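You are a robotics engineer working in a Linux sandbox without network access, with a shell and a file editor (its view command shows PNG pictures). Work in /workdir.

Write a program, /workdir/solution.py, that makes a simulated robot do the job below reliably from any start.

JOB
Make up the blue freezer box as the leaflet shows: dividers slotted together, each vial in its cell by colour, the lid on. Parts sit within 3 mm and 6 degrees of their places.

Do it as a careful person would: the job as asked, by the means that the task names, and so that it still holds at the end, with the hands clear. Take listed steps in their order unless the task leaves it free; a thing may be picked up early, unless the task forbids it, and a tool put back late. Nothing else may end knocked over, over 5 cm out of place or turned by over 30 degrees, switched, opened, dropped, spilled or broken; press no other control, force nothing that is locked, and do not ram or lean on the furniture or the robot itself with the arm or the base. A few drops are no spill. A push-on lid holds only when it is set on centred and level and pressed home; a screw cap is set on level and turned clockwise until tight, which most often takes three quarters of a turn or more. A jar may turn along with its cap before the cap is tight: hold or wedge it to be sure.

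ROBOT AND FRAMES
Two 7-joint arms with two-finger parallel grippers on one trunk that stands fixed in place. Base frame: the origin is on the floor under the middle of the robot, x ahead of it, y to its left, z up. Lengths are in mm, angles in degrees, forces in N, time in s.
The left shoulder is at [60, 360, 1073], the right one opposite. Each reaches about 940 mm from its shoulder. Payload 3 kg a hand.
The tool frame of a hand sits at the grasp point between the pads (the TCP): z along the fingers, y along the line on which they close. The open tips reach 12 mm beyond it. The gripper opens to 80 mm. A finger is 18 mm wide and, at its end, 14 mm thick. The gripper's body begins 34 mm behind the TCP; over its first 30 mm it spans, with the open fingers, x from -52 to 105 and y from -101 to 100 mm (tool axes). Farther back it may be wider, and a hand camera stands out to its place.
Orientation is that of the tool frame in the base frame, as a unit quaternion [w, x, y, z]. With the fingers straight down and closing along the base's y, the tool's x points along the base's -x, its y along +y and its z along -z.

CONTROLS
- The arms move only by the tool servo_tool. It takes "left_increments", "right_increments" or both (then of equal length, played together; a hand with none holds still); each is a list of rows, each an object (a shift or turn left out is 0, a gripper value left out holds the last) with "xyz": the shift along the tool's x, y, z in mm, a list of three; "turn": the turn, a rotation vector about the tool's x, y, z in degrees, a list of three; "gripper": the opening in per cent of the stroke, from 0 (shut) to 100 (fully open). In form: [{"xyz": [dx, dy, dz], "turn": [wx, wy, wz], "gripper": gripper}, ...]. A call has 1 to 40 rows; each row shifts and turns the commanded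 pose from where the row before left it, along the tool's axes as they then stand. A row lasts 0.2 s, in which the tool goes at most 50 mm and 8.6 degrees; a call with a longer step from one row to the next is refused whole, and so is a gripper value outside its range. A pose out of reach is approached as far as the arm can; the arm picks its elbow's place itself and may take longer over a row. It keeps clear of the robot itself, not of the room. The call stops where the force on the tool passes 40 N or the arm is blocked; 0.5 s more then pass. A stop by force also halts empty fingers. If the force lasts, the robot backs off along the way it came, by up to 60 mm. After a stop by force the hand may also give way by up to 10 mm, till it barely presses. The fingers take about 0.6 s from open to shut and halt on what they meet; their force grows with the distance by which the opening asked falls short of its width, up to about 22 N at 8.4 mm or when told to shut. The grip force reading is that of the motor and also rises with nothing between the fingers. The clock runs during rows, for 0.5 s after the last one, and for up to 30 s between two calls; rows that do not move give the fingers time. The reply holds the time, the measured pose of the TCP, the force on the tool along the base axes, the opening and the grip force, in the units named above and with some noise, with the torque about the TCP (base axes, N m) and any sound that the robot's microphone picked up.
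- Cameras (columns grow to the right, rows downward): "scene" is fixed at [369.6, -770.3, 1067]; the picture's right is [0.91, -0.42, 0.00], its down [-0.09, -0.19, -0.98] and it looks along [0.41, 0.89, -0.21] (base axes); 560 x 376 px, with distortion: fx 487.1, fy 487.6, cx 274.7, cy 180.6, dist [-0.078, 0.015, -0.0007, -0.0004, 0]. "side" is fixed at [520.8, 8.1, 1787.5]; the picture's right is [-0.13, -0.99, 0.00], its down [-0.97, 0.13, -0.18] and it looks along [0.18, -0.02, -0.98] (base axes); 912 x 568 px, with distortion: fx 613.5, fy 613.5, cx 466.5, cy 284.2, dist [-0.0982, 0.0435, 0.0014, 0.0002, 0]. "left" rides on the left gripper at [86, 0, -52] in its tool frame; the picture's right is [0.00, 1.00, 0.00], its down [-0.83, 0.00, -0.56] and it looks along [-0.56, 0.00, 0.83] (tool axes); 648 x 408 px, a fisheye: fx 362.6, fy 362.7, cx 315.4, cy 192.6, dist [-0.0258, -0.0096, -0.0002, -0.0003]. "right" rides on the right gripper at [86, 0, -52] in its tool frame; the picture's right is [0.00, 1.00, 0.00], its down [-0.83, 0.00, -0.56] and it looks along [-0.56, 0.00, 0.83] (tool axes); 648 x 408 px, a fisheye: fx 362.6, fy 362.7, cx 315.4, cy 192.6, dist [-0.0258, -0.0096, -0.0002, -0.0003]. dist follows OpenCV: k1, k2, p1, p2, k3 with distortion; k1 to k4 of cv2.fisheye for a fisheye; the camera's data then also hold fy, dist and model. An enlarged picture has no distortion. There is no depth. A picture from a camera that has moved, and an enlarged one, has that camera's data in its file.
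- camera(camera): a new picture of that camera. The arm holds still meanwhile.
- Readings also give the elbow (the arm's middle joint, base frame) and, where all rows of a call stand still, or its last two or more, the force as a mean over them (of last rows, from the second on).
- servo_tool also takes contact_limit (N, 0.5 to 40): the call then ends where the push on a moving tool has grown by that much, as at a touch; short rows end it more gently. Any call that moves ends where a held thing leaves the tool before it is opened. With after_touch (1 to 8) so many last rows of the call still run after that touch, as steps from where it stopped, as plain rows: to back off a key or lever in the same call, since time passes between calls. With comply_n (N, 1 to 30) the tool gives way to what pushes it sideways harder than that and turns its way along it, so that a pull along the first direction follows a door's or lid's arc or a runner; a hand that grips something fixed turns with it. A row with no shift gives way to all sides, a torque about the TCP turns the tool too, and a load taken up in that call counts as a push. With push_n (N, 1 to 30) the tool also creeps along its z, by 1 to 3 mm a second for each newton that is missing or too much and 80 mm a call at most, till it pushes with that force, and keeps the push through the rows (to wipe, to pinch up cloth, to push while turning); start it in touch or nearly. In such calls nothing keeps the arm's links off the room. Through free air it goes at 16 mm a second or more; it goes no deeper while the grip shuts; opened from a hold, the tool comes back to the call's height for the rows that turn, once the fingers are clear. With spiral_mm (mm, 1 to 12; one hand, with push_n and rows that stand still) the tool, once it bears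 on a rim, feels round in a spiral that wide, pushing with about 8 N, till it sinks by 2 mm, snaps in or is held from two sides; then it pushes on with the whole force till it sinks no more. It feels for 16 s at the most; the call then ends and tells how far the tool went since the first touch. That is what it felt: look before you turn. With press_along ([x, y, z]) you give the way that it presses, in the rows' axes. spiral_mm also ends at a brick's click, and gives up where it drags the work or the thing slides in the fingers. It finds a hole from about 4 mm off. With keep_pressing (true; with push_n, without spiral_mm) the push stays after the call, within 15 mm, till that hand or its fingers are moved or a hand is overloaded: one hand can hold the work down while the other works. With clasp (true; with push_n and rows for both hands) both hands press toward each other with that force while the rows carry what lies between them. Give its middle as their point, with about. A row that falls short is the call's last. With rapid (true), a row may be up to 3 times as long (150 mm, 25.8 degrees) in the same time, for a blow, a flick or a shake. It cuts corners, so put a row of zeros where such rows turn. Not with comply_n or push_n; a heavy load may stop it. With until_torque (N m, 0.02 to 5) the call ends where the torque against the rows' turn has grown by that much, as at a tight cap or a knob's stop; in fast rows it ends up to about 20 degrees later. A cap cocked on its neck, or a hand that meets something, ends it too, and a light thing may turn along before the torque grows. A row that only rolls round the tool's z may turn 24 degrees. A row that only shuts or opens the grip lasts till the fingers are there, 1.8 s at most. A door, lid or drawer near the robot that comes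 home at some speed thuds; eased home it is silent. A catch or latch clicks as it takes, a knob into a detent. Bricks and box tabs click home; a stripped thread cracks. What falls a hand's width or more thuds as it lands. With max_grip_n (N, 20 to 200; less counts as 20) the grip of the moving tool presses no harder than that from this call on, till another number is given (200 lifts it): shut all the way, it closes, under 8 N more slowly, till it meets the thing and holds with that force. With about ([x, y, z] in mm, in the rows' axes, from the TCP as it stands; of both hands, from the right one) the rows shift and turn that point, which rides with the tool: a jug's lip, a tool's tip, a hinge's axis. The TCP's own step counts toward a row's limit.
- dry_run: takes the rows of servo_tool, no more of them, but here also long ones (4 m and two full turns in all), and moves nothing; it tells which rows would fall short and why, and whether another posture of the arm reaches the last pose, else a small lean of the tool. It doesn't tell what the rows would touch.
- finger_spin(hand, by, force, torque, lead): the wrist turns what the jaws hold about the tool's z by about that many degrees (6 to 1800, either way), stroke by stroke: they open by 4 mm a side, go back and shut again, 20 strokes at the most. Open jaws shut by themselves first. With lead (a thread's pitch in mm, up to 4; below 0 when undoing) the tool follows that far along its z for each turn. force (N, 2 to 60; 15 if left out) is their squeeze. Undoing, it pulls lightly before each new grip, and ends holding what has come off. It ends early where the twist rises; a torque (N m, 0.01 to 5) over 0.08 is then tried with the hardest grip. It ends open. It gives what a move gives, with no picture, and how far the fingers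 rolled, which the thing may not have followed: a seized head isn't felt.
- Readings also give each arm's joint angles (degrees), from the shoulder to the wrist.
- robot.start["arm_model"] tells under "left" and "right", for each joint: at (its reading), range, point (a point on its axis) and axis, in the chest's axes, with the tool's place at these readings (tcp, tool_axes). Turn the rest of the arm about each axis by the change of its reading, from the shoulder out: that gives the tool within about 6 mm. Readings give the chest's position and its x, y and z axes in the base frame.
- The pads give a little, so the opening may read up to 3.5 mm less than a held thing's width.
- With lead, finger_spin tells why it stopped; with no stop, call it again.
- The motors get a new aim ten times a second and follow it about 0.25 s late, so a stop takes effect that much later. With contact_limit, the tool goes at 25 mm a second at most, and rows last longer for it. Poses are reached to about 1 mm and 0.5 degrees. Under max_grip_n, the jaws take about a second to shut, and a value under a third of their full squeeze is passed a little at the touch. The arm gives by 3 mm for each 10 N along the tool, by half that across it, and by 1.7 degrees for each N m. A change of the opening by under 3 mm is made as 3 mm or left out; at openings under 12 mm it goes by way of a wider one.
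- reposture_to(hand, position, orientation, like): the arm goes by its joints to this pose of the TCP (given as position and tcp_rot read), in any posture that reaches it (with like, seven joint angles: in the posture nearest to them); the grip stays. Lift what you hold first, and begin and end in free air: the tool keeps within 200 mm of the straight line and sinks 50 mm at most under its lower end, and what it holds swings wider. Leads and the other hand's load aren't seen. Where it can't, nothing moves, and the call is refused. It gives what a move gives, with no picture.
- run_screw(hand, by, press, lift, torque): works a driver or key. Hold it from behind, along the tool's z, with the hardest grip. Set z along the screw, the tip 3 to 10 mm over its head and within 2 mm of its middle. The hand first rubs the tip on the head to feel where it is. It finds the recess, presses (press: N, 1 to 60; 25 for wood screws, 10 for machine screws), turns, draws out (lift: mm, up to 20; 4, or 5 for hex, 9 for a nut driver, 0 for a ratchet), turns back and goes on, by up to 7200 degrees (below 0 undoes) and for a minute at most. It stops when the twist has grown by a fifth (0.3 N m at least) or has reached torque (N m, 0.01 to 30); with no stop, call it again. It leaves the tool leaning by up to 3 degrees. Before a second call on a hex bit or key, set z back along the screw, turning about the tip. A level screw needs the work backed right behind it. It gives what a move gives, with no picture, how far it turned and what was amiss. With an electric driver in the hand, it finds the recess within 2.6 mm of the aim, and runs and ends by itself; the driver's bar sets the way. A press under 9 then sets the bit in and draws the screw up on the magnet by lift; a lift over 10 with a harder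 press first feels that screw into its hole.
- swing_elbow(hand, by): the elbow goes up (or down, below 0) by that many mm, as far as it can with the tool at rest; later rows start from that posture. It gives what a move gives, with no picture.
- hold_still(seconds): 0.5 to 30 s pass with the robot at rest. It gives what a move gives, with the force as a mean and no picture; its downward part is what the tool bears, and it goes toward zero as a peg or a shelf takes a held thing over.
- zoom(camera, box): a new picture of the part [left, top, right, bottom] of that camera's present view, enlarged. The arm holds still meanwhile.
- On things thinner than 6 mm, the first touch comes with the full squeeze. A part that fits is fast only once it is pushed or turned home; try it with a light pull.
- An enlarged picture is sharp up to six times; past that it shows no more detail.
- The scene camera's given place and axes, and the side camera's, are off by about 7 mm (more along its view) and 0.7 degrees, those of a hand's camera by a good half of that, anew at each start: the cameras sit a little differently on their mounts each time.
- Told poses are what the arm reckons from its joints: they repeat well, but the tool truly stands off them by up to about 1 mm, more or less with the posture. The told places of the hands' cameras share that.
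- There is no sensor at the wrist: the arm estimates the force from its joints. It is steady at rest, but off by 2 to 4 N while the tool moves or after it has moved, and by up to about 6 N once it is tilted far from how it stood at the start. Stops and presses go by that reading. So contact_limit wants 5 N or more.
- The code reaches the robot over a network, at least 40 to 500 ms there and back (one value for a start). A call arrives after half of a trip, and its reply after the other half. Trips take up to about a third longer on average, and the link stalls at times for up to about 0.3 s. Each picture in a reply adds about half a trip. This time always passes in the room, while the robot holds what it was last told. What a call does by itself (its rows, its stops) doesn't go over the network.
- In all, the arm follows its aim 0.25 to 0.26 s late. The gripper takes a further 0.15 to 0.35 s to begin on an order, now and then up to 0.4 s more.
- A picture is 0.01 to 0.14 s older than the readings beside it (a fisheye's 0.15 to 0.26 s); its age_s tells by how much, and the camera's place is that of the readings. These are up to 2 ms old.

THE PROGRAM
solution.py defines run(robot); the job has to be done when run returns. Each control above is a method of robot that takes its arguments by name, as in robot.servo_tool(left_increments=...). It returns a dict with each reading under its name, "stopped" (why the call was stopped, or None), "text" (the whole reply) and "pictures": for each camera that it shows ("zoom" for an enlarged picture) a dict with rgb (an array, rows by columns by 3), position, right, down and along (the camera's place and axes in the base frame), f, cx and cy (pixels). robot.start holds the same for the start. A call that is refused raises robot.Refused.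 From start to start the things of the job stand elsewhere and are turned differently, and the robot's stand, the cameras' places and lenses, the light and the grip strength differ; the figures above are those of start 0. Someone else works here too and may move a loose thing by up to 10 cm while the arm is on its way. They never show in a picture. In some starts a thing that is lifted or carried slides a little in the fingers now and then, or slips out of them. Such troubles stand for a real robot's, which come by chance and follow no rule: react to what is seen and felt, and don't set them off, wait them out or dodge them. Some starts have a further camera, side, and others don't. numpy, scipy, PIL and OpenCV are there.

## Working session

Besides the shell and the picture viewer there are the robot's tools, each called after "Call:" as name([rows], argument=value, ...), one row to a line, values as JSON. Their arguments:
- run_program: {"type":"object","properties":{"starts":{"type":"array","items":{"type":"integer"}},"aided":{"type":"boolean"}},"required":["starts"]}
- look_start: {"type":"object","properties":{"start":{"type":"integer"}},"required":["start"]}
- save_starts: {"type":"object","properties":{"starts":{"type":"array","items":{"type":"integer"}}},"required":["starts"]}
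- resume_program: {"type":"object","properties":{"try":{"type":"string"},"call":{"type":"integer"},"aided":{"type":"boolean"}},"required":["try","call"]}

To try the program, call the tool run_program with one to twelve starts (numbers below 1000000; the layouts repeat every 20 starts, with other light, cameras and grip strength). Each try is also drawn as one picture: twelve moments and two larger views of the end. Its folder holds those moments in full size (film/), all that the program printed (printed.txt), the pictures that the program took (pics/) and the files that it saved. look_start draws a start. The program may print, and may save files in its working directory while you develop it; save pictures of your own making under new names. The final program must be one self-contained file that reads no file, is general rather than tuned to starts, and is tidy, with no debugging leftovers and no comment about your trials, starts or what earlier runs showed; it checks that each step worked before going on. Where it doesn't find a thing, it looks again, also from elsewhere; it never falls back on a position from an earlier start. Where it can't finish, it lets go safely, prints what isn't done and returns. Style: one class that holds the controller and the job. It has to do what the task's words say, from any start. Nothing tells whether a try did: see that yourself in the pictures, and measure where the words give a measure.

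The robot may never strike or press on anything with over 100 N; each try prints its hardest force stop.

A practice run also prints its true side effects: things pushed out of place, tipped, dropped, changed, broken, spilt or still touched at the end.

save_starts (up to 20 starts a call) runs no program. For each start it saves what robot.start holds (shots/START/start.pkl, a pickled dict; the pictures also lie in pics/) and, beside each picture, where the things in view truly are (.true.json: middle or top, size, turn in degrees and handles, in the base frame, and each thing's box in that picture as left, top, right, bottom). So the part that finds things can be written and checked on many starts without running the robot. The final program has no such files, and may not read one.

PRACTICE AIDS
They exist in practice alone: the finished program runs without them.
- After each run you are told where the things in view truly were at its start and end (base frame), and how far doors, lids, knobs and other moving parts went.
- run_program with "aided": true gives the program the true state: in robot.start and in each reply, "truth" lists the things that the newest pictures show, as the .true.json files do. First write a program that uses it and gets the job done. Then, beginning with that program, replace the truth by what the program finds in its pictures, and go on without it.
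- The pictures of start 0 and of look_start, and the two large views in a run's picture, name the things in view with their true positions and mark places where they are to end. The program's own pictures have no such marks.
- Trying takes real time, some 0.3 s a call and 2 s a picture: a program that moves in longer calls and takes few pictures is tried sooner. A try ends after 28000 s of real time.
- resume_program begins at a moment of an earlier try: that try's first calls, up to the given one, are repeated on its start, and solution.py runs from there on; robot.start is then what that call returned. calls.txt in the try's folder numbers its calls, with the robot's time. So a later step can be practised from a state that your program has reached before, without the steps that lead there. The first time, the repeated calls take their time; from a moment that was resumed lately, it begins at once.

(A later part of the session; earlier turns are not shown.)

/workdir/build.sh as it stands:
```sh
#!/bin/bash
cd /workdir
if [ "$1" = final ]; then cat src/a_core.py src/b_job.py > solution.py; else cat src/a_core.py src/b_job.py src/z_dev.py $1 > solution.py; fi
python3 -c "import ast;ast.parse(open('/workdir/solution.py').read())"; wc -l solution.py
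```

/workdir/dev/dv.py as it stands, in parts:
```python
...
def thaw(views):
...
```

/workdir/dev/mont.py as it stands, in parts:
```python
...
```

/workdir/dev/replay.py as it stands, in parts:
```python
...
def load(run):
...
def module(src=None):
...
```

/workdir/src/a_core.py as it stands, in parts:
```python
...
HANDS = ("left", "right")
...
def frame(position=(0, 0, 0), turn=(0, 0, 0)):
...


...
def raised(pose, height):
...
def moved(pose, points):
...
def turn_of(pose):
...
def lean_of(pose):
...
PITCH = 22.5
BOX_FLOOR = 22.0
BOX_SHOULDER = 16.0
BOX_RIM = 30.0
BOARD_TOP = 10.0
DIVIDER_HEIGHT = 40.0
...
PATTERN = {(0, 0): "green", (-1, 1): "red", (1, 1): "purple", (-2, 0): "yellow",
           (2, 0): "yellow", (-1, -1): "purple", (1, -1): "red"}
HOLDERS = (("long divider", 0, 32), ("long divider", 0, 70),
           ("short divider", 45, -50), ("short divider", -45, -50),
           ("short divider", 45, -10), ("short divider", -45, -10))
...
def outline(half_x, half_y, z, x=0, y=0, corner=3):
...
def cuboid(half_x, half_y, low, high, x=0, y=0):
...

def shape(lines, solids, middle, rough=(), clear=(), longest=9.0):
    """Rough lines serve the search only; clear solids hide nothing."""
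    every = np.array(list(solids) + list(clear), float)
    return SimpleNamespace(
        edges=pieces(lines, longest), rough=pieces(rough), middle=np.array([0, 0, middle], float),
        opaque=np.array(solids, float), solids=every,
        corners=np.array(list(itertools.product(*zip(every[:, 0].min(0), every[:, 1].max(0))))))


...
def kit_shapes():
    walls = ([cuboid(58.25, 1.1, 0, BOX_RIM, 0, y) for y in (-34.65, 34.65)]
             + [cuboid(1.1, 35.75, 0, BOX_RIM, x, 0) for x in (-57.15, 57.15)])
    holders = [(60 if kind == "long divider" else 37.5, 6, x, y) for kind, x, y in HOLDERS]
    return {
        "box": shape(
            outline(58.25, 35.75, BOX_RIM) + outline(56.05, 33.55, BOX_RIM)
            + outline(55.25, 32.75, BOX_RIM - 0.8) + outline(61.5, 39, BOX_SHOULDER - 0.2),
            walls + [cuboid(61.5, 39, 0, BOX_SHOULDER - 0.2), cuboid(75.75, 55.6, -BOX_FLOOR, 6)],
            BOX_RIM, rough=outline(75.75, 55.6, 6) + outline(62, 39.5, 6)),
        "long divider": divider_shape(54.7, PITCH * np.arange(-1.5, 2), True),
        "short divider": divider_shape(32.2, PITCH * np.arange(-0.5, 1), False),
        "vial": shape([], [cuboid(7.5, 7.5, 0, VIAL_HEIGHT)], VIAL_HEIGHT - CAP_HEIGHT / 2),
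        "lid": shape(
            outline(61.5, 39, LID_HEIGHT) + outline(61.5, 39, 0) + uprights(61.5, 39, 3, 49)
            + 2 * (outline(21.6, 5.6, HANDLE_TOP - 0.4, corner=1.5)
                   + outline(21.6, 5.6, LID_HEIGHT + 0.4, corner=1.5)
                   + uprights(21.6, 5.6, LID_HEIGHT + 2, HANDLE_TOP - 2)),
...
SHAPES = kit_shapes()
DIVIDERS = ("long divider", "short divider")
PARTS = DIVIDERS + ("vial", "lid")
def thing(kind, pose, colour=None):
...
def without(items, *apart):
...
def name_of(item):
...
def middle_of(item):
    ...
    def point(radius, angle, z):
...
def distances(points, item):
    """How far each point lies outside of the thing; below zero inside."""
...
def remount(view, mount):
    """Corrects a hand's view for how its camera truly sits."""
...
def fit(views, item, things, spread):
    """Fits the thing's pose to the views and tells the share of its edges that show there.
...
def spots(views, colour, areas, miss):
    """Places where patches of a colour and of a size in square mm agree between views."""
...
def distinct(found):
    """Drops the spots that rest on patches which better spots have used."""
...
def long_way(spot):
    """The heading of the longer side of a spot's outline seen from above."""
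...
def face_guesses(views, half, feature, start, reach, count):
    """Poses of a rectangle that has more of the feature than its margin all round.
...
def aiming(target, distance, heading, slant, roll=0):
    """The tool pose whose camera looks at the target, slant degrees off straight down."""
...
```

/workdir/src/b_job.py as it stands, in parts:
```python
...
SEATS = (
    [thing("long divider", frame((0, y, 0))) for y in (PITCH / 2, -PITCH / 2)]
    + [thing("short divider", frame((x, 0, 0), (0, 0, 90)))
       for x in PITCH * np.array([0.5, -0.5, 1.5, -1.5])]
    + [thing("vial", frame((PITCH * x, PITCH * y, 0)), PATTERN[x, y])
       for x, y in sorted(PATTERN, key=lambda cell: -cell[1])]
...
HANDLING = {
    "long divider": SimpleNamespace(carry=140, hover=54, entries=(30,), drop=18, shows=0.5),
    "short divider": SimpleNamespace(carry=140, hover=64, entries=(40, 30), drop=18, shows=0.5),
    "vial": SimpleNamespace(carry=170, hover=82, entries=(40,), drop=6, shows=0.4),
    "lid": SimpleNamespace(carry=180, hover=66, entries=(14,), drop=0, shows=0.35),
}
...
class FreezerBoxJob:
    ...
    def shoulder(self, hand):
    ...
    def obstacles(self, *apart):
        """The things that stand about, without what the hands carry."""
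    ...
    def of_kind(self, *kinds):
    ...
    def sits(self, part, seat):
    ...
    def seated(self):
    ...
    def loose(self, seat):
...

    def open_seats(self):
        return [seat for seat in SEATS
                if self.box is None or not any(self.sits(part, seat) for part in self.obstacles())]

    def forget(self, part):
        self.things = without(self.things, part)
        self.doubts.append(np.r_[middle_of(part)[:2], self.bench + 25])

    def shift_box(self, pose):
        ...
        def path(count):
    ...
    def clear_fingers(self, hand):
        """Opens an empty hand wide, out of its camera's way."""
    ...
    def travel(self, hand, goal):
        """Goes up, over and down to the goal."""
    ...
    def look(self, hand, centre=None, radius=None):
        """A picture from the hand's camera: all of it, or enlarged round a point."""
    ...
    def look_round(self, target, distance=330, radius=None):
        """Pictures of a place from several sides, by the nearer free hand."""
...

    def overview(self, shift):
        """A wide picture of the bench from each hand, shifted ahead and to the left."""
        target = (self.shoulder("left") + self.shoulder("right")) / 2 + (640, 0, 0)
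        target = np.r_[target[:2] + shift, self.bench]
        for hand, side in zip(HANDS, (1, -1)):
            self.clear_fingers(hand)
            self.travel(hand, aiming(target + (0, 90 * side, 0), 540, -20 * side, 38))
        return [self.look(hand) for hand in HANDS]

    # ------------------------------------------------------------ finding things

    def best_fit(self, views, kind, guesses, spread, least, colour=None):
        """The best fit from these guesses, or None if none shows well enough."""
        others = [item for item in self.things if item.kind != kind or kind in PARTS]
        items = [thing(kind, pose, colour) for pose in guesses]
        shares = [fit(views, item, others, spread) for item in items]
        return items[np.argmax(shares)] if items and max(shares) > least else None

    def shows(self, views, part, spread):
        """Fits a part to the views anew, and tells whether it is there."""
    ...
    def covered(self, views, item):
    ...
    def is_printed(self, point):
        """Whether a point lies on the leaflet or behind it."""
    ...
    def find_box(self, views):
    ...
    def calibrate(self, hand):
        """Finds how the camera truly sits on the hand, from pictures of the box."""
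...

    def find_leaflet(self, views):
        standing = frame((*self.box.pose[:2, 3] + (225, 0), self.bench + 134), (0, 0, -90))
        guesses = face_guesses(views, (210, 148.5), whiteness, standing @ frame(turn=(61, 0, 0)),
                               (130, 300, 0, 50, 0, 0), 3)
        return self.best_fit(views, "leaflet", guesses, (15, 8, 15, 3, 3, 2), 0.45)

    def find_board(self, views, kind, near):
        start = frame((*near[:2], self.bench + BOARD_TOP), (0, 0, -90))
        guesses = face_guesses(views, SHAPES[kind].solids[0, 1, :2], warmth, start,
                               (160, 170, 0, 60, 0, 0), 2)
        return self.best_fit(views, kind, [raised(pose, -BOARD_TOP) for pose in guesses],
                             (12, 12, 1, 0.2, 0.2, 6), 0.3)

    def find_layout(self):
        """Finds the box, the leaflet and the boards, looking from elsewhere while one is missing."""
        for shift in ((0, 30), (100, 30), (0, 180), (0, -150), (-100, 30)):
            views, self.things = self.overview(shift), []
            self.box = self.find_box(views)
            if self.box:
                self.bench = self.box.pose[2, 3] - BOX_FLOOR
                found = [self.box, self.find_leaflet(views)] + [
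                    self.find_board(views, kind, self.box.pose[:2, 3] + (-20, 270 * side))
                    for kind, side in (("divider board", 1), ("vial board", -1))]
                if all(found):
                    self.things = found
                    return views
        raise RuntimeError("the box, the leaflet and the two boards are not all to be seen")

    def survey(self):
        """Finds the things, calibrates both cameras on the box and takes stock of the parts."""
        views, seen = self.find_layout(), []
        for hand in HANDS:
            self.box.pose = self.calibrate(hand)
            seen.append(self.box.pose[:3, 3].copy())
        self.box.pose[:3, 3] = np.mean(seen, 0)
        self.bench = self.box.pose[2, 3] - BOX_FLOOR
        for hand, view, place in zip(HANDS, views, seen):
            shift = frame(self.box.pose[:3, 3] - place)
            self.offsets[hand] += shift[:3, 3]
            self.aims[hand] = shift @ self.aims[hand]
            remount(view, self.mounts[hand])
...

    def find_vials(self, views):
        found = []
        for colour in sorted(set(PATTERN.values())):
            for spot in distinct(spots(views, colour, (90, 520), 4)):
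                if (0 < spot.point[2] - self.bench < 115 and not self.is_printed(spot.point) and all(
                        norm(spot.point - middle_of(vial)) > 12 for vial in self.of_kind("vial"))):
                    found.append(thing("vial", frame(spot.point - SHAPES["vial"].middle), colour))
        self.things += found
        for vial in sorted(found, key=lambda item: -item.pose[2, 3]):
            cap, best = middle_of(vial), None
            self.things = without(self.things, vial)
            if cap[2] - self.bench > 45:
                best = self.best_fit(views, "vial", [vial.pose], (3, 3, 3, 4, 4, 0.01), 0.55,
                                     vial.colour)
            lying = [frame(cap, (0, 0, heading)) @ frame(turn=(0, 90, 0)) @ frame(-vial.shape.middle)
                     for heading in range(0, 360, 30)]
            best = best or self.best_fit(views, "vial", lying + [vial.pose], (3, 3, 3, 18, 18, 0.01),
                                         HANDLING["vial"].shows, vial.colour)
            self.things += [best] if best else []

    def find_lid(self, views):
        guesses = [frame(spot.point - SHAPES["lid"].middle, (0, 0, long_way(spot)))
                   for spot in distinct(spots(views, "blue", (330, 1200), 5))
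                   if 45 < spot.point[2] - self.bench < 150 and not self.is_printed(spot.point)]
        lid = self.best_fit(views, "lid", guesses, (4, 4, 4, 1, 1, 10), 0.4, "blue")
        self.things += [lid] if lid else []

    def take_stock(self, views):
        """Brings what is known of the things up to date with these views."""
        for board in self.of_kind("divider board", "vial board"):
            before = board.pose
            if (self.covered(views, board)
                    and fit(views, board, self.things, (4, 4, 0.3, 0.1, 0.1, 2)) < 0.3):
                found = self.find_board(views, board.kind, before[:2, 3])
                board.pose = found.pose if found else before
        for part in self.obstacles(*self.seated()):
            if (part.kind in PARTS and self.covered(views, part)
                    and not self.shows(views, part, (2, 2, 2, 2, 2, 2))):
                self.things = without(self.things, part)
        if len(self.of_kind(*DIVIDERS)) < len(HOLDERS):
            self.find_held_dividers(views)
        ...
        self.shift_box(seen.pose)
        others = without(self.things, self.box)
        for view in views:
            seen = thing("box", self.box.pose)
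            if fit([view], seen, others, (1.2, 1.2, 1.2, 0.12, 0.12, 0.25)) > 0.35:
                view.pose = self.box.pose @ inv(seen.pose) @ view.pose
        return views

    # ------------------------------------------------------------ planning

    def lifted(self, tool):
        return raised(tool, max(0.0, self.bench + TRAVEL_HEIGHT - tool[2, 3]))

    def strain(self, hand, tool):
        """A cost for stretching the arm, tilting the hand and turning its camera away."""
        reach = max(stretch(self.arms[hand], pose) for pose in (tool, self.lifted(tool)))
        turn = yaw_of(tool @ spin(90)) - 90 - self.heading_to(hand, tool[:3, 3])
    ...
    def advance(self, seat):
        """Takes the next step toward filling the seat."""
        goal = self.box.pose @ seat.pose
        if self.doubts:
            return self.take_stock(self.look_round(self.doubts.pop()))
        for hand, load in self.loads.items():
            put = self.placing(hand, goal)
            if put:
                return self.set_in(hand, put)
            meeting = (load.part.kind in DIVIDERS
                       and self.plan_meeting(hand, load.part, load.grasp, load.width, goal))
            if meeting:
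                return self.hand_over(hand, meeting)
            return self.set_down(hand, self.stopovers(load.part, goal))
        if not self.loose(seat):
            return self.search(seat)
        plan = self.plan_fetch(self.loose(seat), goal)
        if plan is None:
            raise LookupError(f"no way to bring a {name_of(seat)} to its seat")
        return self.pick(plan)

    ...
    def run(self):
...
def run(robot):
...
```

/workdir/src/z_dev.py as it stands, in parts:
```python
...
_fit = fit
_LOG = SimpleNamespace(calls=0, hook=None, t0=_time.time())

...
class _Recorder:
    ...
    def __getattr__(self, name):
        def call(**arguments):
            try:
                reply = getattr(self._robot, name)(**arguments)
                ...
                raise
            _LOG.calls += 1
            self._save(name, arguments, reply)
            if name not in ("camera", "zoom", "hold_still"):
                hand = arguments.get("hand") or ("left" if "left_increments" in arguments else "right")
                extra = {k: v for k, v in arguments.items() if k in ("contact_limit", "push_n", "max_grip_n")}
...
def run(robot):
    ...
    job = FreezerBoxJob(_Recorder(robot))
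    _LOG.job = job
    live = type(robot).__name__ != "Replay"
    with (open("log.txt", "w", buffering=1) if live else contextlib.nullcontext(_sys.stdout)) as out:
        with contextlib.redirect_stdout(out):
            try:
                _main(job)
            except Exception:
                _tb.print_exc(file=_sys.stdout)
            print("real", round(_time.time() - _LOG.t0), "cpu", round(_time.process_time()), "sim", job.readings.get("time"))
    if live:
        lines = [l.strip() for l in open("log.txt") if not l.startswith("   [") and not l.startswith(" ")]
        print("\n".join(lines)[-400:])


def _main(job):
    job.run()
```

```bash
cd /workdir; python3 - <<'EOF'
p='src/a_core.py'; s=open(p).read()
s=s.replace('''def shape(lines, solids''','''def walls(half_x, half_y, high):
    """Four solids from the box's inner walls out to these half sizes."""
    x, y = BOX_INSIDE
    return ([cuboid(half_x, (half_y - y) / 2, 0, high, 0, s * (half_y + y) / 2) for s in (-1, 1)]
            + [cuboid((half_x - x) / 2, half_y, 0, high, s * (half_x + x) / 2) for s in (-1, 1)])


def shape(lines, solids''')
s=s.replace('''    walls = ([cuboid(58.25, 1.1, 0, BOX_RIM, 0, y) for y in (-34.65, 34.65)]
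             + [cuboid(1.1, 35.75, 0, BOX_RIM, x, 0) for x in (-57.15, 57.15)])
''','')
s=s.replace('''outline(56.05, 33.55, BOX_RIM)''','''outline(*BOX_INSIDE, BOX_RIM)''')
s=s.replace('''            walls + [cuboid(61.5, 39, 0, BOX_SHOULDER - 0.2), cuboid(75.75, 55.6, -BOX_FLOOR, 6)],
''','''            walls(58.25, 35.75, BOX_RIM) + walls(61.5, 39, BOX_SHOULDER - 0.2)
            + walls(75.75, 55.6, 6) + [cuboid(75.75, 55.6, -BOX_FLOOR, -1)],
''')
s=s.replace('''BOX_FLOOR = 22.0
''','''BOX_INSIDE = (56.05, 33.55)
BOX_FLOOR = 22.0
''')
open(p,'w').write(s)

p='src/b_job.py'; s=open(p).read()
a=s.index('    def overview(self'); b=s.index('    # ------------------------------------------------------------ finding things')
s=s[:a]+'''    def overview(self, target, slant):
        """A wide picture of a place from each hand."""
        for hand, side in zip(HANDS, (1, -1)):
            self.clear_fingers(hand)
            self.travel(hand, aiming(target + (0, 90 * side, 0), 540, -20 * side, slant))
        return [self.look(hand) for hand in HANDS]

'''+s[b:]
a=s.index('    def find_leaflet(self'); b=s.index('    def find_vials(self')
s=s[:a]+'''    def find_leaflet(self, views):
        standing = frame((*self.box.pose[:2, 3] + (225, 0), self.bench + 134), (0, 0, -90))
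        guesses = face_guesses(views, (210, 148.5), whiteness, standing @ frame(turn=(61, 0, 0)),
                               (130, 300, 0, 50, 0, 0), 6)
        return self.best_fit(views, "leaflet", guesses, (15, 8, 15, 3, 3, 2), 0.5)

    def find_board(self, views, kind, place):
        start = frame((*place[:2], self.bench + BOARD_TOP), (0, 0, -90))
        guesses = face_guesses(views, SHAPES[kind].solids[0, 1, :2], warmth, start,
                               (160, 170, 0, 70, 0, 0), 3)
        return self.best_fit(views, kind, [raised(pose, -BOARD_TOP) for pose in guesses],
                             (12, 12, 0.3, 0.1, 0.1, 6), 0.45)

    def find_layout(self):
        """Finds the box and the leaflet, looking from elsewhere while one is missing."""
        ahead = (self.shoulder("left") + self.shoulder("right"))[:2] / 2 + (640, 30)
        for shift in np.array([(0, 0), (100, 0), (0, 150), (0, -180), (-100, 0)]):
            self.box = self.find_box(self.overview(np.r_[ahead + shift, self.bench], 38))
            if self.box:
                self.things, self.bench = [self.box], self.box.pose[2, 3] - BOX_FLOOR
                views = self.overview(self.box.pose[:3, 3] + np.r_[(130, 0) - shift / 3, 40], 45)
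                leaflet = self.find_leaflet(views)
                if leaflet:
                    self.things.append(leaflet)
                    return views
        raise LookupError("the box and the leaflet are not both to be seen")

    def survey_board(self, kind, side):
        """Finds a board on that side of the box, and takes stock of the parts there."""
        for x, y in ((-30, 235), (-30, 400), (-140, 235), (60, 235)):
            place = self.box.pose[:3, 3] + (x, side * y, 10)
            views = self.look_round(place)
            board = self.find_board(views, kind, place)
            if board:
                self.things.append(board)
                return self.take_stock(views, place)
        raise LookupError(f"the {kind} is not to be seen")

    def survey(self):
        """Finds the things, calibrates both cameras on the box and takes stock of the parts."""
        views, seen = self.find_layout(), []
        for hand in HANDS:
            self.box.pose = self.calibrate(hand)
            seen.append(self.box.pose[:3, 3].copy())
        self.box.pose[:3, 3] = np.mean(seen, 0)
        self.bench = self.box.pose[2, 3] - BOX_FLOOR
        for hand, view, place in zip(HANDS, views, seen):
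            shift = frame(self.box.pose[:3, 3] - place)
            self.offsets[hand] += shift[:3, 3]
            self.aims[hand] = shift @ self.aims[hand]
            remount(view, self.mounts[hand])
            view.pose = shift @ view.pose
        fit(views, self.of_kind("leaflet")[0], self.things, (10, 8, 10, 3, 3, 2))
        self.survey_board("divider board", 1)
        self.survey_board("vial board", -1)

    def is_vacant(self, item):
        """Whether most of a divider lies outside of the dividers that are known."""
        points = moved(item.pose, item.shape.edges.mean(1))
        return all((distances(points, other) < 4).mean() < 0.4 for other in self.of_kind(*DIVIDERS))

    def holders(self, kind):
        """The poses of this kind of divider in those holders that are vacant."""
        return [pose for board in self.of_kind("divider board") for name, x, y in HOLDERS
                if name == kind
                and self.is_vacant(thing(kind, pose := board.pose @ frame((x, y, BOARD_TOP))))]

    def find_held_dividers(self, views):
        """Finds the dividers that stand in the board's holders."""
        new = [thing(kind, pose) for kind in DIVIDERS for pose in self.holders(kind)]
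        new = [item for item in new if self.covered(views, item)]
        self.things += new
        for divider in new:
            if not self.shows(views, divider, (3, 2.5, 0.5, 3, 0.5, 1.5)):
                self.things = without(self.things, divider)

    def find_stray_divider(self, views, kind, place):
        """Finds a divider that has left its holder, however it stands, leans or lies."""
        half = SHAPES[kind].solids[0, 1, 0], DIVIDER_HEIGHT / 2
        faces = [face for roll, sway in ((0, 70), (90, 20)) for face in face_guesses(
            views, half, brightness, frame((*place[:2], self.bench + 30), (roll, 0, 0)),
            (130, 130, 30, 90, 35, sway), 8)]
        guesses = [face @ frame(turn=(flip, 0, 0)) @ frame((0, 0, -half[1]))
                   for face in faces for flip in (90, -90)]
        guesses += [pose @ frame((x, 0, z)) for x in (-10, 0, 10) for z in (2, 12)
                    for pose in self.holders(kind)
                    + [self.box.pose @ seat.pose for seat in SEATS if seat.kind == kind]]
        items = [item for item in (thing(kind, pose) for pose in guesses)
                 if self.is_vacant(item) and self.covered(views, item)]
        shares = [fit(views, item, self.things, (5, 4, 5, 10, 5, 5)) * self.is_vacant(item)
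                  for item in items]
        if max(shares, default=0) > 0.7:
            self.things.append(items[np.argmax(shares)])

'''+s[b:]
open(p,'w').write(s)
EOF
cat > dev/t26.py <<'EOF'
"""stray divider finder on the drop data"""
from dv import *
import replay,io,contextlib
G=replay.module(); J=G['FreezerBoxJob']; k=0; Q=[]
def hook(views,item,things,q,caller): Q.append((q,item))
G['_LOG'].hook=hook
gone={}
for f in sorted(glob.glob('../runs/015_*/drop*.pkl')):
    d=pickle.load(open(f,'rb'))
    if 'divider' not in d['kind']: continue
    k+=1
    T=[t for t in d['truth'] if t['name']==d['kind'] and not (t['tilt']<3 and abs(t['centre'][2]-770)<1.5)]
    if k%2!=int(sys.argv[1]): continue
    V=thaw(d['views']); job=J.__new__(J); job.things=[G['thing'](*t) for t in d['things']]; job.box=job.things[0]; job.bench=d['bench']; job.loads={}
    t0=time.time(); Q.clear(); n=len(job.things)
    with contextlib.redirect_stdout(io.StringIO()): job.find_stray_divider(V,d['kind'],d['where'])
    R=[]
    for q,it in sorted(Q,key=lambda r:-r[0]):
        c=moved(it.pose,(0,0,20)); job.things=job.things[:n]
        e=min([norm(c-t['centre']) for t in d['truth'] if 'divider' in t['name']]+[999])
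        if job.is_vacant(it): R.append((q,e,c,it))
    good=[r for r in R if r[1]<4]; bad=[r for r in R if r[1]>=4]
    print(f[12:-4],d['kind'][:2],len(Q),'good',*[f'{r[0]:.2f} e{r[1]:.1f} {r[2].round()} {lean_of(r[3].pose):.0f}' for r in good[:1]],'| bad',*[f'{r[0]:.2f} e{r[1]:.0f} {r[2].round()} {lean_of(r[3].pose):.0f}' for r in bad[:1]],[(list(map(int,t['centre'])),t['tilt']) for t in T],f'{time.time()-t0:.0f}s',flush=True)
EOF
cd dev; (python3 t26.py 0 > /tmp/a.txt 2>&1 &); python3 t26.py 1 >/tmp/b.txt 2>&1; sleep 20; cat /tmp/a.txt /tmp/b.txt | sort | cut -c1-200
```

```text
start20/drop0 lo 50 good 0.81 e0.4 [682.   4. 767.] 96 | bad 0.66 e22 [701.   0. 778.] 94 [([682, 4, 767], 94)] 28s
start20/drop1 sh 40 good 0.84 e1.4 [677. 201. 770.] 7 | bad 0.71 e4 [675. 201. 774.] 9 [([676, 202, 770], 5)] 18s
start20/drop2 lo 56 good 0.82 e1.0 [851. 227. 741.] 90 | bad 0.69 e4 [851. 227. 737.] 70 [([682, 4, 767], 94), ([851, 228, 741], 90)] 30s
start20/drop3 sh 67 good 0.86 e0.3 [756. 136. 749.] 92 | bad 0.81 e22 [849. 206. 741.] 91 [([676, 202, 770], 5), ([756, 136, 749], 93)] 30s
start21/drop0 lo 46 good 0.83 e0.6 [617. 203. 756.] 87 | bad 0.70 e22 [622. 181. 750.] 87 [([617, 202, 756], 88)] 28s
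start21/drop1 sh 56 good 0.85 e0.5 [616.  65. 763.] 85 | bad 0.72 e9 [619.  63. 754.] 52 [([616, 65, 763], 90)] 24s
start21/drop2 lo 44 good 0.76 e1.4 [620. 191. 756.] 84 | bad 0.52 e4 [618. 193. 756.] 78 [([617, 202, 756], 88), ([621, 190, 756], 85)] 25s
start21/drop3 sh 64 good 0.85 e1.4 [581. 148. 747.] 100 | bad 0.75 e12 [618.  57. 754.] 48 [([616, 65, 763], 90), ([582, 148, 746], 101)] 28s
start22/drop0 lo 43 good 0.81 e0.8 [729. 107. 797.] 18 | bad 0.70 e21 [729.  86. 790.] 20 [([729, 106, 797], 18)] 25s
start22/drop1 sh 62 good | bad 0.81 e23 [738. 124. 793.] 114 [([717, 124, 779], 90)] 27s
start22/drop2 lo 56 good 0.86 e0.5 [806. 250. 740.] 89 | bad 0.79 e24 [729.  81. 780.] 64 [([734, 103, 787], 66), ([806, 250, 741], 90)] 33s
start22/drop3 sh 67 good 0.85 e2.0 [647. 262. 763.] 93 | bad 0.82 e22 [787. 239. 741.] 91 [([717, 124, 779], 90), ([648, 260, 763], 90)] 31s
start25/drop0 lo 49 good 0.84 e1.6 [712. 199. 760.] 98 | bad 0.49 e101 [685. 109. 799.] 12 [([713, 199, 761], 100)] 28s
start25/drop1 sh 60 good 0.86 e1.7 [612. 198. 742.] 90 | bad 0.79 e23 [701. 217. 753.] 83 [([614, 198, 741], 90)] 29s
start25/drop2 lo 47 good 0.83 e1.5 [658. 127. 783.] 91 | bad 0.57 e12 [662. 125. 771.] 123 [([713, 199, 761], 100), ([659, 127, 783], 90)] 29s
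start25/drop3 sh 68 good 0.88 e2.0 [612. 198. 741.] 90 | bad 0.68 e20 [663. 107. 778.] 84 [([614, 198, 741], 90), ([670, 86, 773], 87)] 32s
start26/drop0 lo 39 good 0.82 e0.9 [661. 237. 776.] 10 | bad 0.75 e5 [660. 236. 771.] 6 [([660, 237, 776], 9)] 26s
start26/drop1 sh 61 good 0.81 e0.9 [547. -50. 742.] 91 | bad 0.60 e43 [584. 197. 782.] 14 [([547, -50, 741], 90)] 31s
start26/drop2 lo 51 good 0.80 e2.2 [707. 172. 757.] 86 | bad 0.69 e10 [709. 175. 750.] 58 [([659, 237, 776], 9), ([706, 172, 759], 86)] 31s
start26/drop3 sh 68 good 0.81 e0.8 [575.  90. 741.] 91 | bad 0.75 e23 [715. 152. 750.] 95 [([547, -50, 741], 90), ([576, 90, 741], 90)] 34s
start27/drop0 lo 48 good 0.74 e1.3 [756. -31. 787.] 79 | bad 0.59 e20 [758. -20. 770.] 137 [([756, -31, 786], 78)] 27s
start27/drop1 sh 52 good | bad 0.67 e23 [766. -63. 779.] 102 [([776, -15, 784], 94)] 25s
start27/drop2 lo 50 good 0.86 e0.5 [780. 178. 763.] 92 | bad 0.62 e22 [788. 158. 762.] 92 [([756, -43, 784], 75), ([780, 178, 763], 90)] 27s
start27/drop3 sh 52 good 0.86 e1.0 [647. 217. 753.] 85 | bad 0.85 e22 [773. 199. 764.] 88 [([647, 217, 752], 85), ([776, -15, 784], 94)] 23s
start31/drop0 lo 50 good 0.81 e2.1 [802. 245. 746.] 88 | bad 0.70 e11 [805. 245. 737.] 57 [([803, 245, 748], 91)] 29s
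start31/drop1 sh 61 good 0.73 e3.6 [803. 245. 744.] 93 | bad 0.77 e23 [801. 268. 749.] 91 [([734, 204, 760], 0)] 30s
start31/drop2 sh 67 good 0.75 e3.0 [762. 290. 759.] 97 | bad 0.74 e24 [804. 222. 743.] 90 [([734, 204, 760], 0), ([763, 290, 762], 100)] 30s
start32/drop0 sh 26 good 0.75 e1.8 [698. 431. 768.] 1 | bad 0.75 e23 [758. 406. 762.] 84 [([736, 430, 770], 6), ([736, 340, 770], 6)] 13s
start32/drop1 sh 54 good 0.80 e2.8 [838. 281. 745.] 73 | bad 0.46 e17 [823. 286. 748.] 95 [([839, 280, 747], 72)] 27s
start35/drop0 lo 43 good 0.78 e1.6 [654. 191. 760.] 65 | bad 0.58 e43 [675. 280. 766.] 12 [([656, 191, 760], 63)] 25s
start35/drop1 sh 48 good 0.83 e1.3 [601. 225. 782.] 2 | bad 0.72 e24 [656. 167. 757.] 115 [([602, 226, 782], 0), ([636, 240, 770], 6)] 14s
start35/drop2 lo 49 good 0.82 e2.0 [679. 156. 792.] 26 | bad 0.60 e57 [674. 286. 767.] 8 [([656, 191, 760], 63), ([681, 157, 791], 25)] 28s
start35/drop3 sh 66 good 0.84 e1.6 [667.  70. 776.] 88 | bad 0.78 e23 [699. 188. 757.] 93 [([619, 225, 759], 66), ([668, 71, 775], 89)] 13s
```

```bash
cd /workdir/dev; python3 - <<'EOF'
from dv import *
for f in sorted(glob.glob('../runs/015_*/drop*.pkl')):
    d=pickle.load(open(f,'rb'))
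    if 'divider' in d['kind']: continue
    box=d['things'][0][1][:3,3]
    known=[moved(t[1],(0,0,31)) for t in d['things'] if t[0]=='vial']
    T=[t for t in d['truth'] if (d['kind']=='lid' and 'lid' in t['name']) or (d['kind']=='vial' and 'vial' in t['name'] and d['colour'] in t['name'] and min(norm(np.array(t['centre'])-k) for k in known)>6)]
    print(f[12:-4],d['kind'],d['colour'],round(d['share'],2),d['where'].round(),'box',box[:2].round(),[(list(map(int,t['centre'])),t.get('tilt'),t.get('size')) for t in T])
EOF
```

```text
start20/drop4 vial red 0.61 [760. -30. 906.] box [768.  -0.] [([736, -106, 753], 80, [17.0, 17.0, 62.0])]
start20/drop5 vial red 0.41 [ 741. -121.  905.] box [768.  -0.] [([736, -106, 753], 80, [17.0, 17.0, 62.0]), ([731, -156, 801], 0, [17.0, 17.0, 62.0])]
start21/drop4 vial green 0.5 [583. -53. 907.] box [618.  50.] [([569, -101, 801], 0, [17.0, 17.0, 62.0])]
start21/drop5 vial purple 0.47 [570. -29. 907.] box [618.  50.] [([586, -38, 748], 89, [17.0, 17.0, 62.0])]
start21/drop6 lid blue 0.82 [620.  33. 913.] box [618.  50.] [([756, -163, 773], 180, [123.0, 78.0, 66.0])]
start22/drop4 vial yellow 0.0 [ 631. -110.  905.] box [718. 101.] [([632, -110, 781], 0, [17.0, 17.0, 62.0])]
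start22/drop5 vial purple 0.06 [673. -55. 906.] box [718. 101.] [([673, -66, 801], 0, [17.0, 17.0, 62.0])]
start22/drop6 lid blue 0.21 [737. -72. 913.] box [718. 101.] [([757, -112, 783], 0, [123.0, 78.0, 66.0])]
start25/drop4 vial purple 0.48 [660.   9. 906.] box [667. 100.] [([621, -10, 748], 89, [17.0, 17.0, 62.0])]
start25/drop5 vial purple 0.92 [685.  86. 905.] box [667. 100.] [([674, 79, 780], 71, [17.0, 17.0, 62.0]), ([621, -10, 748], 89, [17.0, 17.0, 62.0])]
start25/drop6 lid blue 0.05 [695. -88. 914.] box [667. 100.] [([700, -109, 783], 0, [123.0, 78.0, 66.0])]
start26/drop4 vial purple 0.58 [631. -64. 906.] box [669.   0.] [([614, -112, 771], 0, [17.0, 17.0, 62.0]), ([637, -190, 781], 0, [17.0, 17.0, 62.0])]
start26/drop5 vial purple 0.75 [682. -48. 905.] box [669.   0.] [([614, -112, 771], 0, [17.0, 17.0, 62.0]), ([656, -107, 748], 89, [17.0, 17.0, 62.0])]
start26/drop6 lid blue 0.0 [ 713. -236.  914.] box [669.   0.] [([708, -234, 783], 0, [123.0, 78.0, 66.0])]
start27/drop4 vial red 0.65 [768. -73. 905.] box [769. -49.] [([790, -73, 777], 77, [17.0, 17.0, 62.0])]
start27/drop5 vial green 0.0 [ 674. -331.  905.] box [769. -49.] [([674, -332, 781], 0, [17.0, 17.0, 62.0])]
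start27/drop6 lid blue 0.0 [ 800. -290.  914.] box [769. -49.] [([801, -290, 783], 0, [123.0, 78.0, 66.0])]
start29/drop0 vial purple 0.0 [ 630. -183.  906.] box [718. -50.] [([641, -179, 748], 89, [17.0, 17.0, 62.0])]
start29/drop1 vial yellow 0.94 [716. -84. 906.] box [718. -50.] [([720, -156, 748], 89, [17.0, 17.0, 62.0])]
start29/drop2 lid blue 0.75 [709. -86. 915.] box [718. -50.] [([702, -138, 804], 30, [123.0, 78.0, 66.0])]
start31/drop3 vial red 0.08 [730. -89. 901.] box [768. 100.] [([734, -116, 801], 0, [17.0, 17.0, 62.0])]
start31/drop4 vial red 0.35 [673.  37. 900.] box [768. 100.] [([753, -20, 748], 89, [17.0, 17.0, 62.0]), ([734, -116, 801], 0, [17.0, 17.0, 62.0])]
start32/drop2 vial red 0.13 [694.  14. 904.] box [768. 151.] [([130, -320, 8], 89, [17.0, 17.0, 62.0])]
start32/drop3 vial yellow 0.76 [753. 160. 904.] box [768. 151.] [([904, 30, 748], 89, [17.0, 17.0, 62.0])]
start32/drop4 lid blue 0.85 [769. 139. 911.] box [768. 151.] [([884, -132, 773], 157, [123.0, 78.0, 66.0])]
start34/drop0 vial red 0.0 [ 649. -129.  906.] box [718.   1.] [([393, 17, 8], 89, [17.0, 17.0, 62.0])]
start34/drop1 vial red 0.0 [ 667. -227.  905.] box [718.   1.] [([393, 17, 8], 89, [17.0, 17.0, 62.0]), ([667, -229, 781], 0, [17.0, 17.0, 62.0])]
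start34/drop2 lid blue 0.85 [719. -11. 915.] box [718.   1.] [([832, -164, 773], 157, [123.0, 78.0, 66.0])]
start35/drop4 vial red 0.66 [628.  -9. 907.] box [667.  49.] [([176, 26, 70], 55, [17.0, 17.0, 62.0])]
start35/drop5 vial red 0.3 [628. -97. 907.] box [667.  49.] [([176, 26, 69], 55, [17.0, 17.0, 62.0]), ([610, -165, 778], 89, [17.0, 17.0, 62.0])]
start35/drop6 lid blue 0.01 [ 696. -156.  915.] box [667.  49.] [([696, -174, 783], 0, [123.0, 78.0, 66.0])]
start37/drop0 vial purple 0.35 [672.   6. 906.] box [717.  99.] [([733, -8, 748], 89, [17.0, 17.0, 62.0])]
start37/drop1 vial yellow 0.88 [712. 139. 906.] box [717.  99.] [([701, 96, 793], 0, [17.0, 17.0, 62.0])]
start37/drop2 lid blue 0.22 [739. -57. 914.] box [717.  99.] [([762, -104, 783], 0, [123.0, 78.0, 66.0])]
```

```bash
cd /workdir; python3 - <<'EOF'
p='src/b_job.py'; s=open(p).read()
a=s.index('    def find_vials(self'); b=s.index('    # ------------------------------------------------------------ planning')
s=s[:a]+'''    def find_vials(self, views):
        found = [thing("vial", frame(spot.point - SHAPES["vial"].middle), colour)
                 for colour in sorted(set(PATTERN.values()))
                 for spot in distinct(spots(views, colour, (90, 520), 4))
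                 if 0 < spot.point[2] - self.bench < 115 and not self.is_printed(spot.point)
                 and all(norm(spot.point - middle_of(vial)) > 12 for vial in self.of_kind("vial"))]
        found = [vial for vial in found if self.covered(views, vial)]
        self.things += found
        for vial in sorted(found, key=lambda item: -item.pose[2, 3]):
            cap, best = middle_of(vial), None
            self.things = without(self.things, vial)
            if cap[2] - self.bench > 45:
                best = self.best_fit(views, "vial", [vial.pose], (3, 3, 3, 4, 4, 0.01), 0.55,
                                     vial.colour)
            leaning = [frame(cap, (0, 0, heading)) @ frame(turn=(0, lean, 0))
                       @ frame(-vial.shape.middle)
                       for lean in (90, 60, 30) for heading in range(0, 360, 30)]
            leaning = [pose for pose in leaning + [vial.pose] if pose[2, 3] > self.bench - 10]
            best = best or self.best_fit(views, "vial", leaning, (3, 3, 3, 18, 18, 0.01),
                                         HANDLING["vial"].shows, vial.colour)
            self.things += [best] if best else []

    def find_lid(self, views):
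        guesses = [frame(spot.point - SHAPES["lid"].middle, (0, 0, long_way(spot)))
                   for spot in distinct(spots(views, "blue", (330, 1200), 5))
                   if 45 < spot.point[2] - self.bench < 150 and not self.is_printed(spot.point)]
        lid = self.best_fit(views, "lid", guesses, (6, 4, 4, 1, 1, 10), 0.4, "blue")
        self.things += [lid] if lid and self.covered(views, lid) else []

    def follow_box(self, views):
        """Fits the box to the views, with its contents; tells whether it is near where it was."""
        seen = thing("box", self.box.pose)
        if fit(views, seen, without(self.things, self.box), (4, 4, 0.3, 0.05, 0.05, 2.5)) < 0.35:
            return False
        self.shift_box(seen.pose)
        return True

    def take_stock(self, views, place):
        """Brings what is known of the things up to date with these views of a place."""
        if self.covered(views, self.box) and not self.follow_box(views):
            found = self.find_box(views)
            if found:
                self.shift_box(frame((*found.pose[:2, 3], self.box.pose[2, 3]), turn_of(found.pose)))
                self.follow_box(views)
        for board in self.of_kind("divider board", "vial board"):
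            if self.covered(views, board):
                found = (self.best_fit(views, board.kind, [board.pose], (6, 6, 0.3, 0.1, 0.1, 3), 0.45)
                         or self.find_board(views, board.kind, board.pose[:3, 3]))
                board.pose = (found or board).pose
        for part in self.obstacles(*self.seated()):
            if (part.kind in PARTS and self.covered(views, part)
                    and not self.shows(views, part, (4, 4, 2, 2, 2, 3))):
                self.things = without(self.things, part)
        if any(map(self.is_missing, DIVIDERS)):
            self.find_held_dividers(views)
        for kind in filter(self.is_missing, DIVIDERS):
            self.find_stray_divider(views, kind, place)
        if self.is_missing("vial"):
            self.find_vials(views)
        if self.is_missing("lid"):
            self.find_lid(views)

    def inspect(self, place):
        self.take_stock(self.look_round(place), place)

    def search(self, seat):
        """Looks round for a part: first where it belongs, then all over the bench."""
        places = [middle_of(item) for item in self.of_kind(
            "divider board" if seat.kind in DIVIDERS else "vial board", "box")]
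        places += [np.r_[self.box.pose[:2, 3] + (x, y), self.bench + 25]
                   for x in (-130, 60) for y in (0, -220, 220, -440, 440)]
        for place in places:
            self.inspect(place)
            if self.loose(seat) or self.open_seats()[0] is not seat:
                return
        raise LookupError(f"no {name_of(seat)} is to be seen")

    def look_at_box(self, height):
        """A close picture from each hand, shifted so that both show the box in the same place."""
        centre = moved(self.box.pose, (0, 0, height))
        views = [self.look(hand, centre, 88) for hand in HANDS]
        if not self.follow_box(views):
            self.doubts.append(centre)
            raise RuntimeError("the box is not where it was")
        others = without(self.things, self.box)
        for view in views:
            seen = thing("box", self.box.pose)
            if fit([view], seen, others, (1.2, 1.2, 1.2, 0.12, 0.12, 0.25)) > 0.35:
                view.pose = self.box.pose @ inv(seen.pose) @ view.pose
        return views

'''+s[b:]
s=s.replace('''            return self.take_stock(self.look_round(self.doubts.pop()))''','''            return self.inspect(self.doubts.pop())''')
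s=s.replace('''    def forget(self, part):''','''    def is_missing(self, kind):
        return len(self.of_kind(kind)) < sum(seat.kind == kind for seat in SEATS)

    def forget(self, part):''')
open(p,'w').write(s)
EOF
cat > dev/inject.py <<'EOF'


_INJECT = {"kinds": ("long divider", "short divider", "vial", "lid"), "chance": {"long divider": 0.4, "short divider": 0.3, "vial": 0.2, "lid": 0.0}}


def _main(job):
    inner = job.robot
    seed = int(job.robot.start["pictures"]["scene"]["rgb"].sum()) % 100000
    rng = np.random.default_rng(seed)
    state = SimpleNamespace(load=None, left=None, done=set())

    class Slipping:
        start, Refused = inner.start, inner.Refused

        def __getattr__(self, name):
            def call(**arguments):
                if name == "servo_tool" and len(job.loads) == 1 and "contact_limit" not in arguments and "push_n" not in arguments:
                    (hand, load), = job.loads.items()
                    rows = arguments.get(hand + "_increments")
                    if state.load is not load:
                        state.load, state.left = load, None
                        key = id(job.open_seats()[0])
                        if key not in state.done and rng.random() < _INJECT["chance"][load.part.kind]:
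                            state.left = int(rng.integers(4, 28))
                        state.done.add(key)
                    if rows and "xyz" in rows[0] and state.left is not None:
                        if state.left < len(rows):
                            k, state.left = state.left, None
                            rows = [dict(r) for r in rows[:k + 3]]
                            rows[k]["gripper"] = min(100, (load.width + 6) / 0.8)
                            inner.servo_tool(**{hand + "_increments": rows})
                            reply = dict(inner.servo_tool(**{hand + "_increments": [{"gripper": 0}, {}]}))
                            reply["stopped"] = "injected slip"
                            print("INJECT", load.part.kind)
                            return reply
                        state.left -= len(rows)
                return getattr(inner, name)(**arguments)
            return call

    job.robot = Slipping()
    job.run()
EOF
grep -n "truth" src/z_dev.py; ./build.sh; cat runs/014_start3/printed.txt | head -30; python3 - <<'EOF'
import sys; sys.path.insert(0,'/workdir/dev')
import replay
r=replay.load('/workdir/runs/014_start3')
for n,a,b in r:
    if n=='servo_tool' and b['stopped'] and 'contact_limit' not in a: print(b['text'][:900]); print([k for k in b]); break
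EOF
```

```text
1833 solution.py
Trying again: the short divider sticks above its seat.
Trying again: the purple vial is not where it was.
Trying again: the red vial is not where it was.
Trying again: the purple vial is not where it was.
Trying again: the right hand was stopped on its way.
Trying again: the lid slipped from the fingers.
The freezer box is made up.
real 1465 cpu 70 sim 971.1
time: 903.5
left_position: [430.6, 413.6, 1068.2]
left_tcp_rot: [0.0, -0.002, 1.0, 0.0]
left_wrist_force: [0.6, 0.8, 0.1]
left_torque: [-0.09, 0.11, -0.03]
left_grip_width: 79.5
left_gripper_force: 0.1
left_joint angles: [-8.2, -30.7, 0.0, 149.3, 0.0, 61.3, -8.0]
left_elbow: [-28.9, 347.0, 1387.0]
right_position: [848.9, -279.0, 921.1]
right_tcp_rot: [0.127, 0.001, 0.992, -0.005]
right_wrist_force: [0.5, 0.2, -0.5]
right_torque: [-0.08, 0.33, -0.37]
right_grip_width: 33.3
right_gripper_force: 0.1
right_joint angles: [5.9, 46.5, 0.3, 75.2, -3.4, 43.9, 8.4]
right_elbow: [343.9, -330.2, 1230.8]
right joints allow a turn about the tool's z of: [130.0, -240.0]
chest position: [-0.1, 0.0, 1073.1]
chest axes: [[1.0, 0.0, 0.0], [0.0, 1.0, 0.0], [0.0, 0.0, 1.0]]
stopped in row 4 (right hand): the held thing left the tool; the commanded pose is now the measured one
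['stopped', 'text', 'time', 'left_position', 'left_tcp_rot', 'left_wrist_force', 'left_torque', 'left_grip_width', 'left_gripper_force', 'left_joint angles', 'left_elbow', 'right_position', 'right_tcp_rot', 'right_wrist_force', 'right_torque', 'right_grip_width', 'right_gripper_force', 'right_joint angles', 'right_elbow', "right joints allow a turn about the tool's z of", 'chest position', 'chest axes', 'stopped in row 4 (right hand)', 'truth', 'pictures']
```

```bash
cd /workdir; python3 - <<'EOF'
p='src/b_job.py'; s=open(p).read()
s=s.replace('''        if self.is_missing("vial"):
            self.find_vials(views)
''','''        self.find_vials(views)
''')
s=s.replace('''            if self.loose(seat) or self.open_seats()[0] is not seat:''','''            if self.loose(seat) or self.is_filled(seat):''')
s=s.replace('''    def open_seats(self):
        return [seat for seat in SEATS
                if self.box is None or not any(self.sits(part, seat) for part in self.obstacles())]
''','''    def is_filled(self, seat):
        return any(self.sits(part, seat) for part in self.obstacles() if part.kind == seat.kind)

    def open_seats(self):
        return [seat for seat in SEATS if not self.is_filled(seat)]
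''')
open(p,'w').write(s)
p='src/z_dev.py'; s=open(p).read()
s=s.replace('''            _LOG.calls += 1
''','''            _LOG.calls += 1
            if name in ("camera", "zoom") and reply.get("truth"):
                _LOG.truth = (_LOG.truth + [reply["truth"]])[-4:]
''')
s=s.replace("_LOG = SimpleNamespace(calls=0,","_LOG = SimpleNamespace(truth=[], calls=0,")
s=s.replace('''    _LOG.job = job
''','''    _LOG.job = job
    stock = job.take_stock

    def take_stock(views, place):
        stock(views, place)
        seen = {(t["name"], tuple(t["centre"])): t for ts in _LOG.truth for t in ts}
        for (name, centre), t in seen.items():
            kind = next((k for k in PARTS if k in name and "board" not in name), None)
            if kind:
                height = {"vial": 31, "lid": 33}.get(kind, 20)
                off = min([norm(moved(p.pose, (0, 0, height)) - centre) for p in job.of_kind(kind)] + [999])
                if off > 3.5 and norm(np.array(centre)[:2] - place[:2]) < 200:
                    print(f"   [{_LOG.calls}] UNKNOWN {name} at {centre} tilt {t.get('tilt')} off {off:.0f}")

    job.take_stock = take_stock
''')
open(p,'w').write(s)
EOF
./build.sh dev/inject.py
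```

```text
1891 solution.py
```

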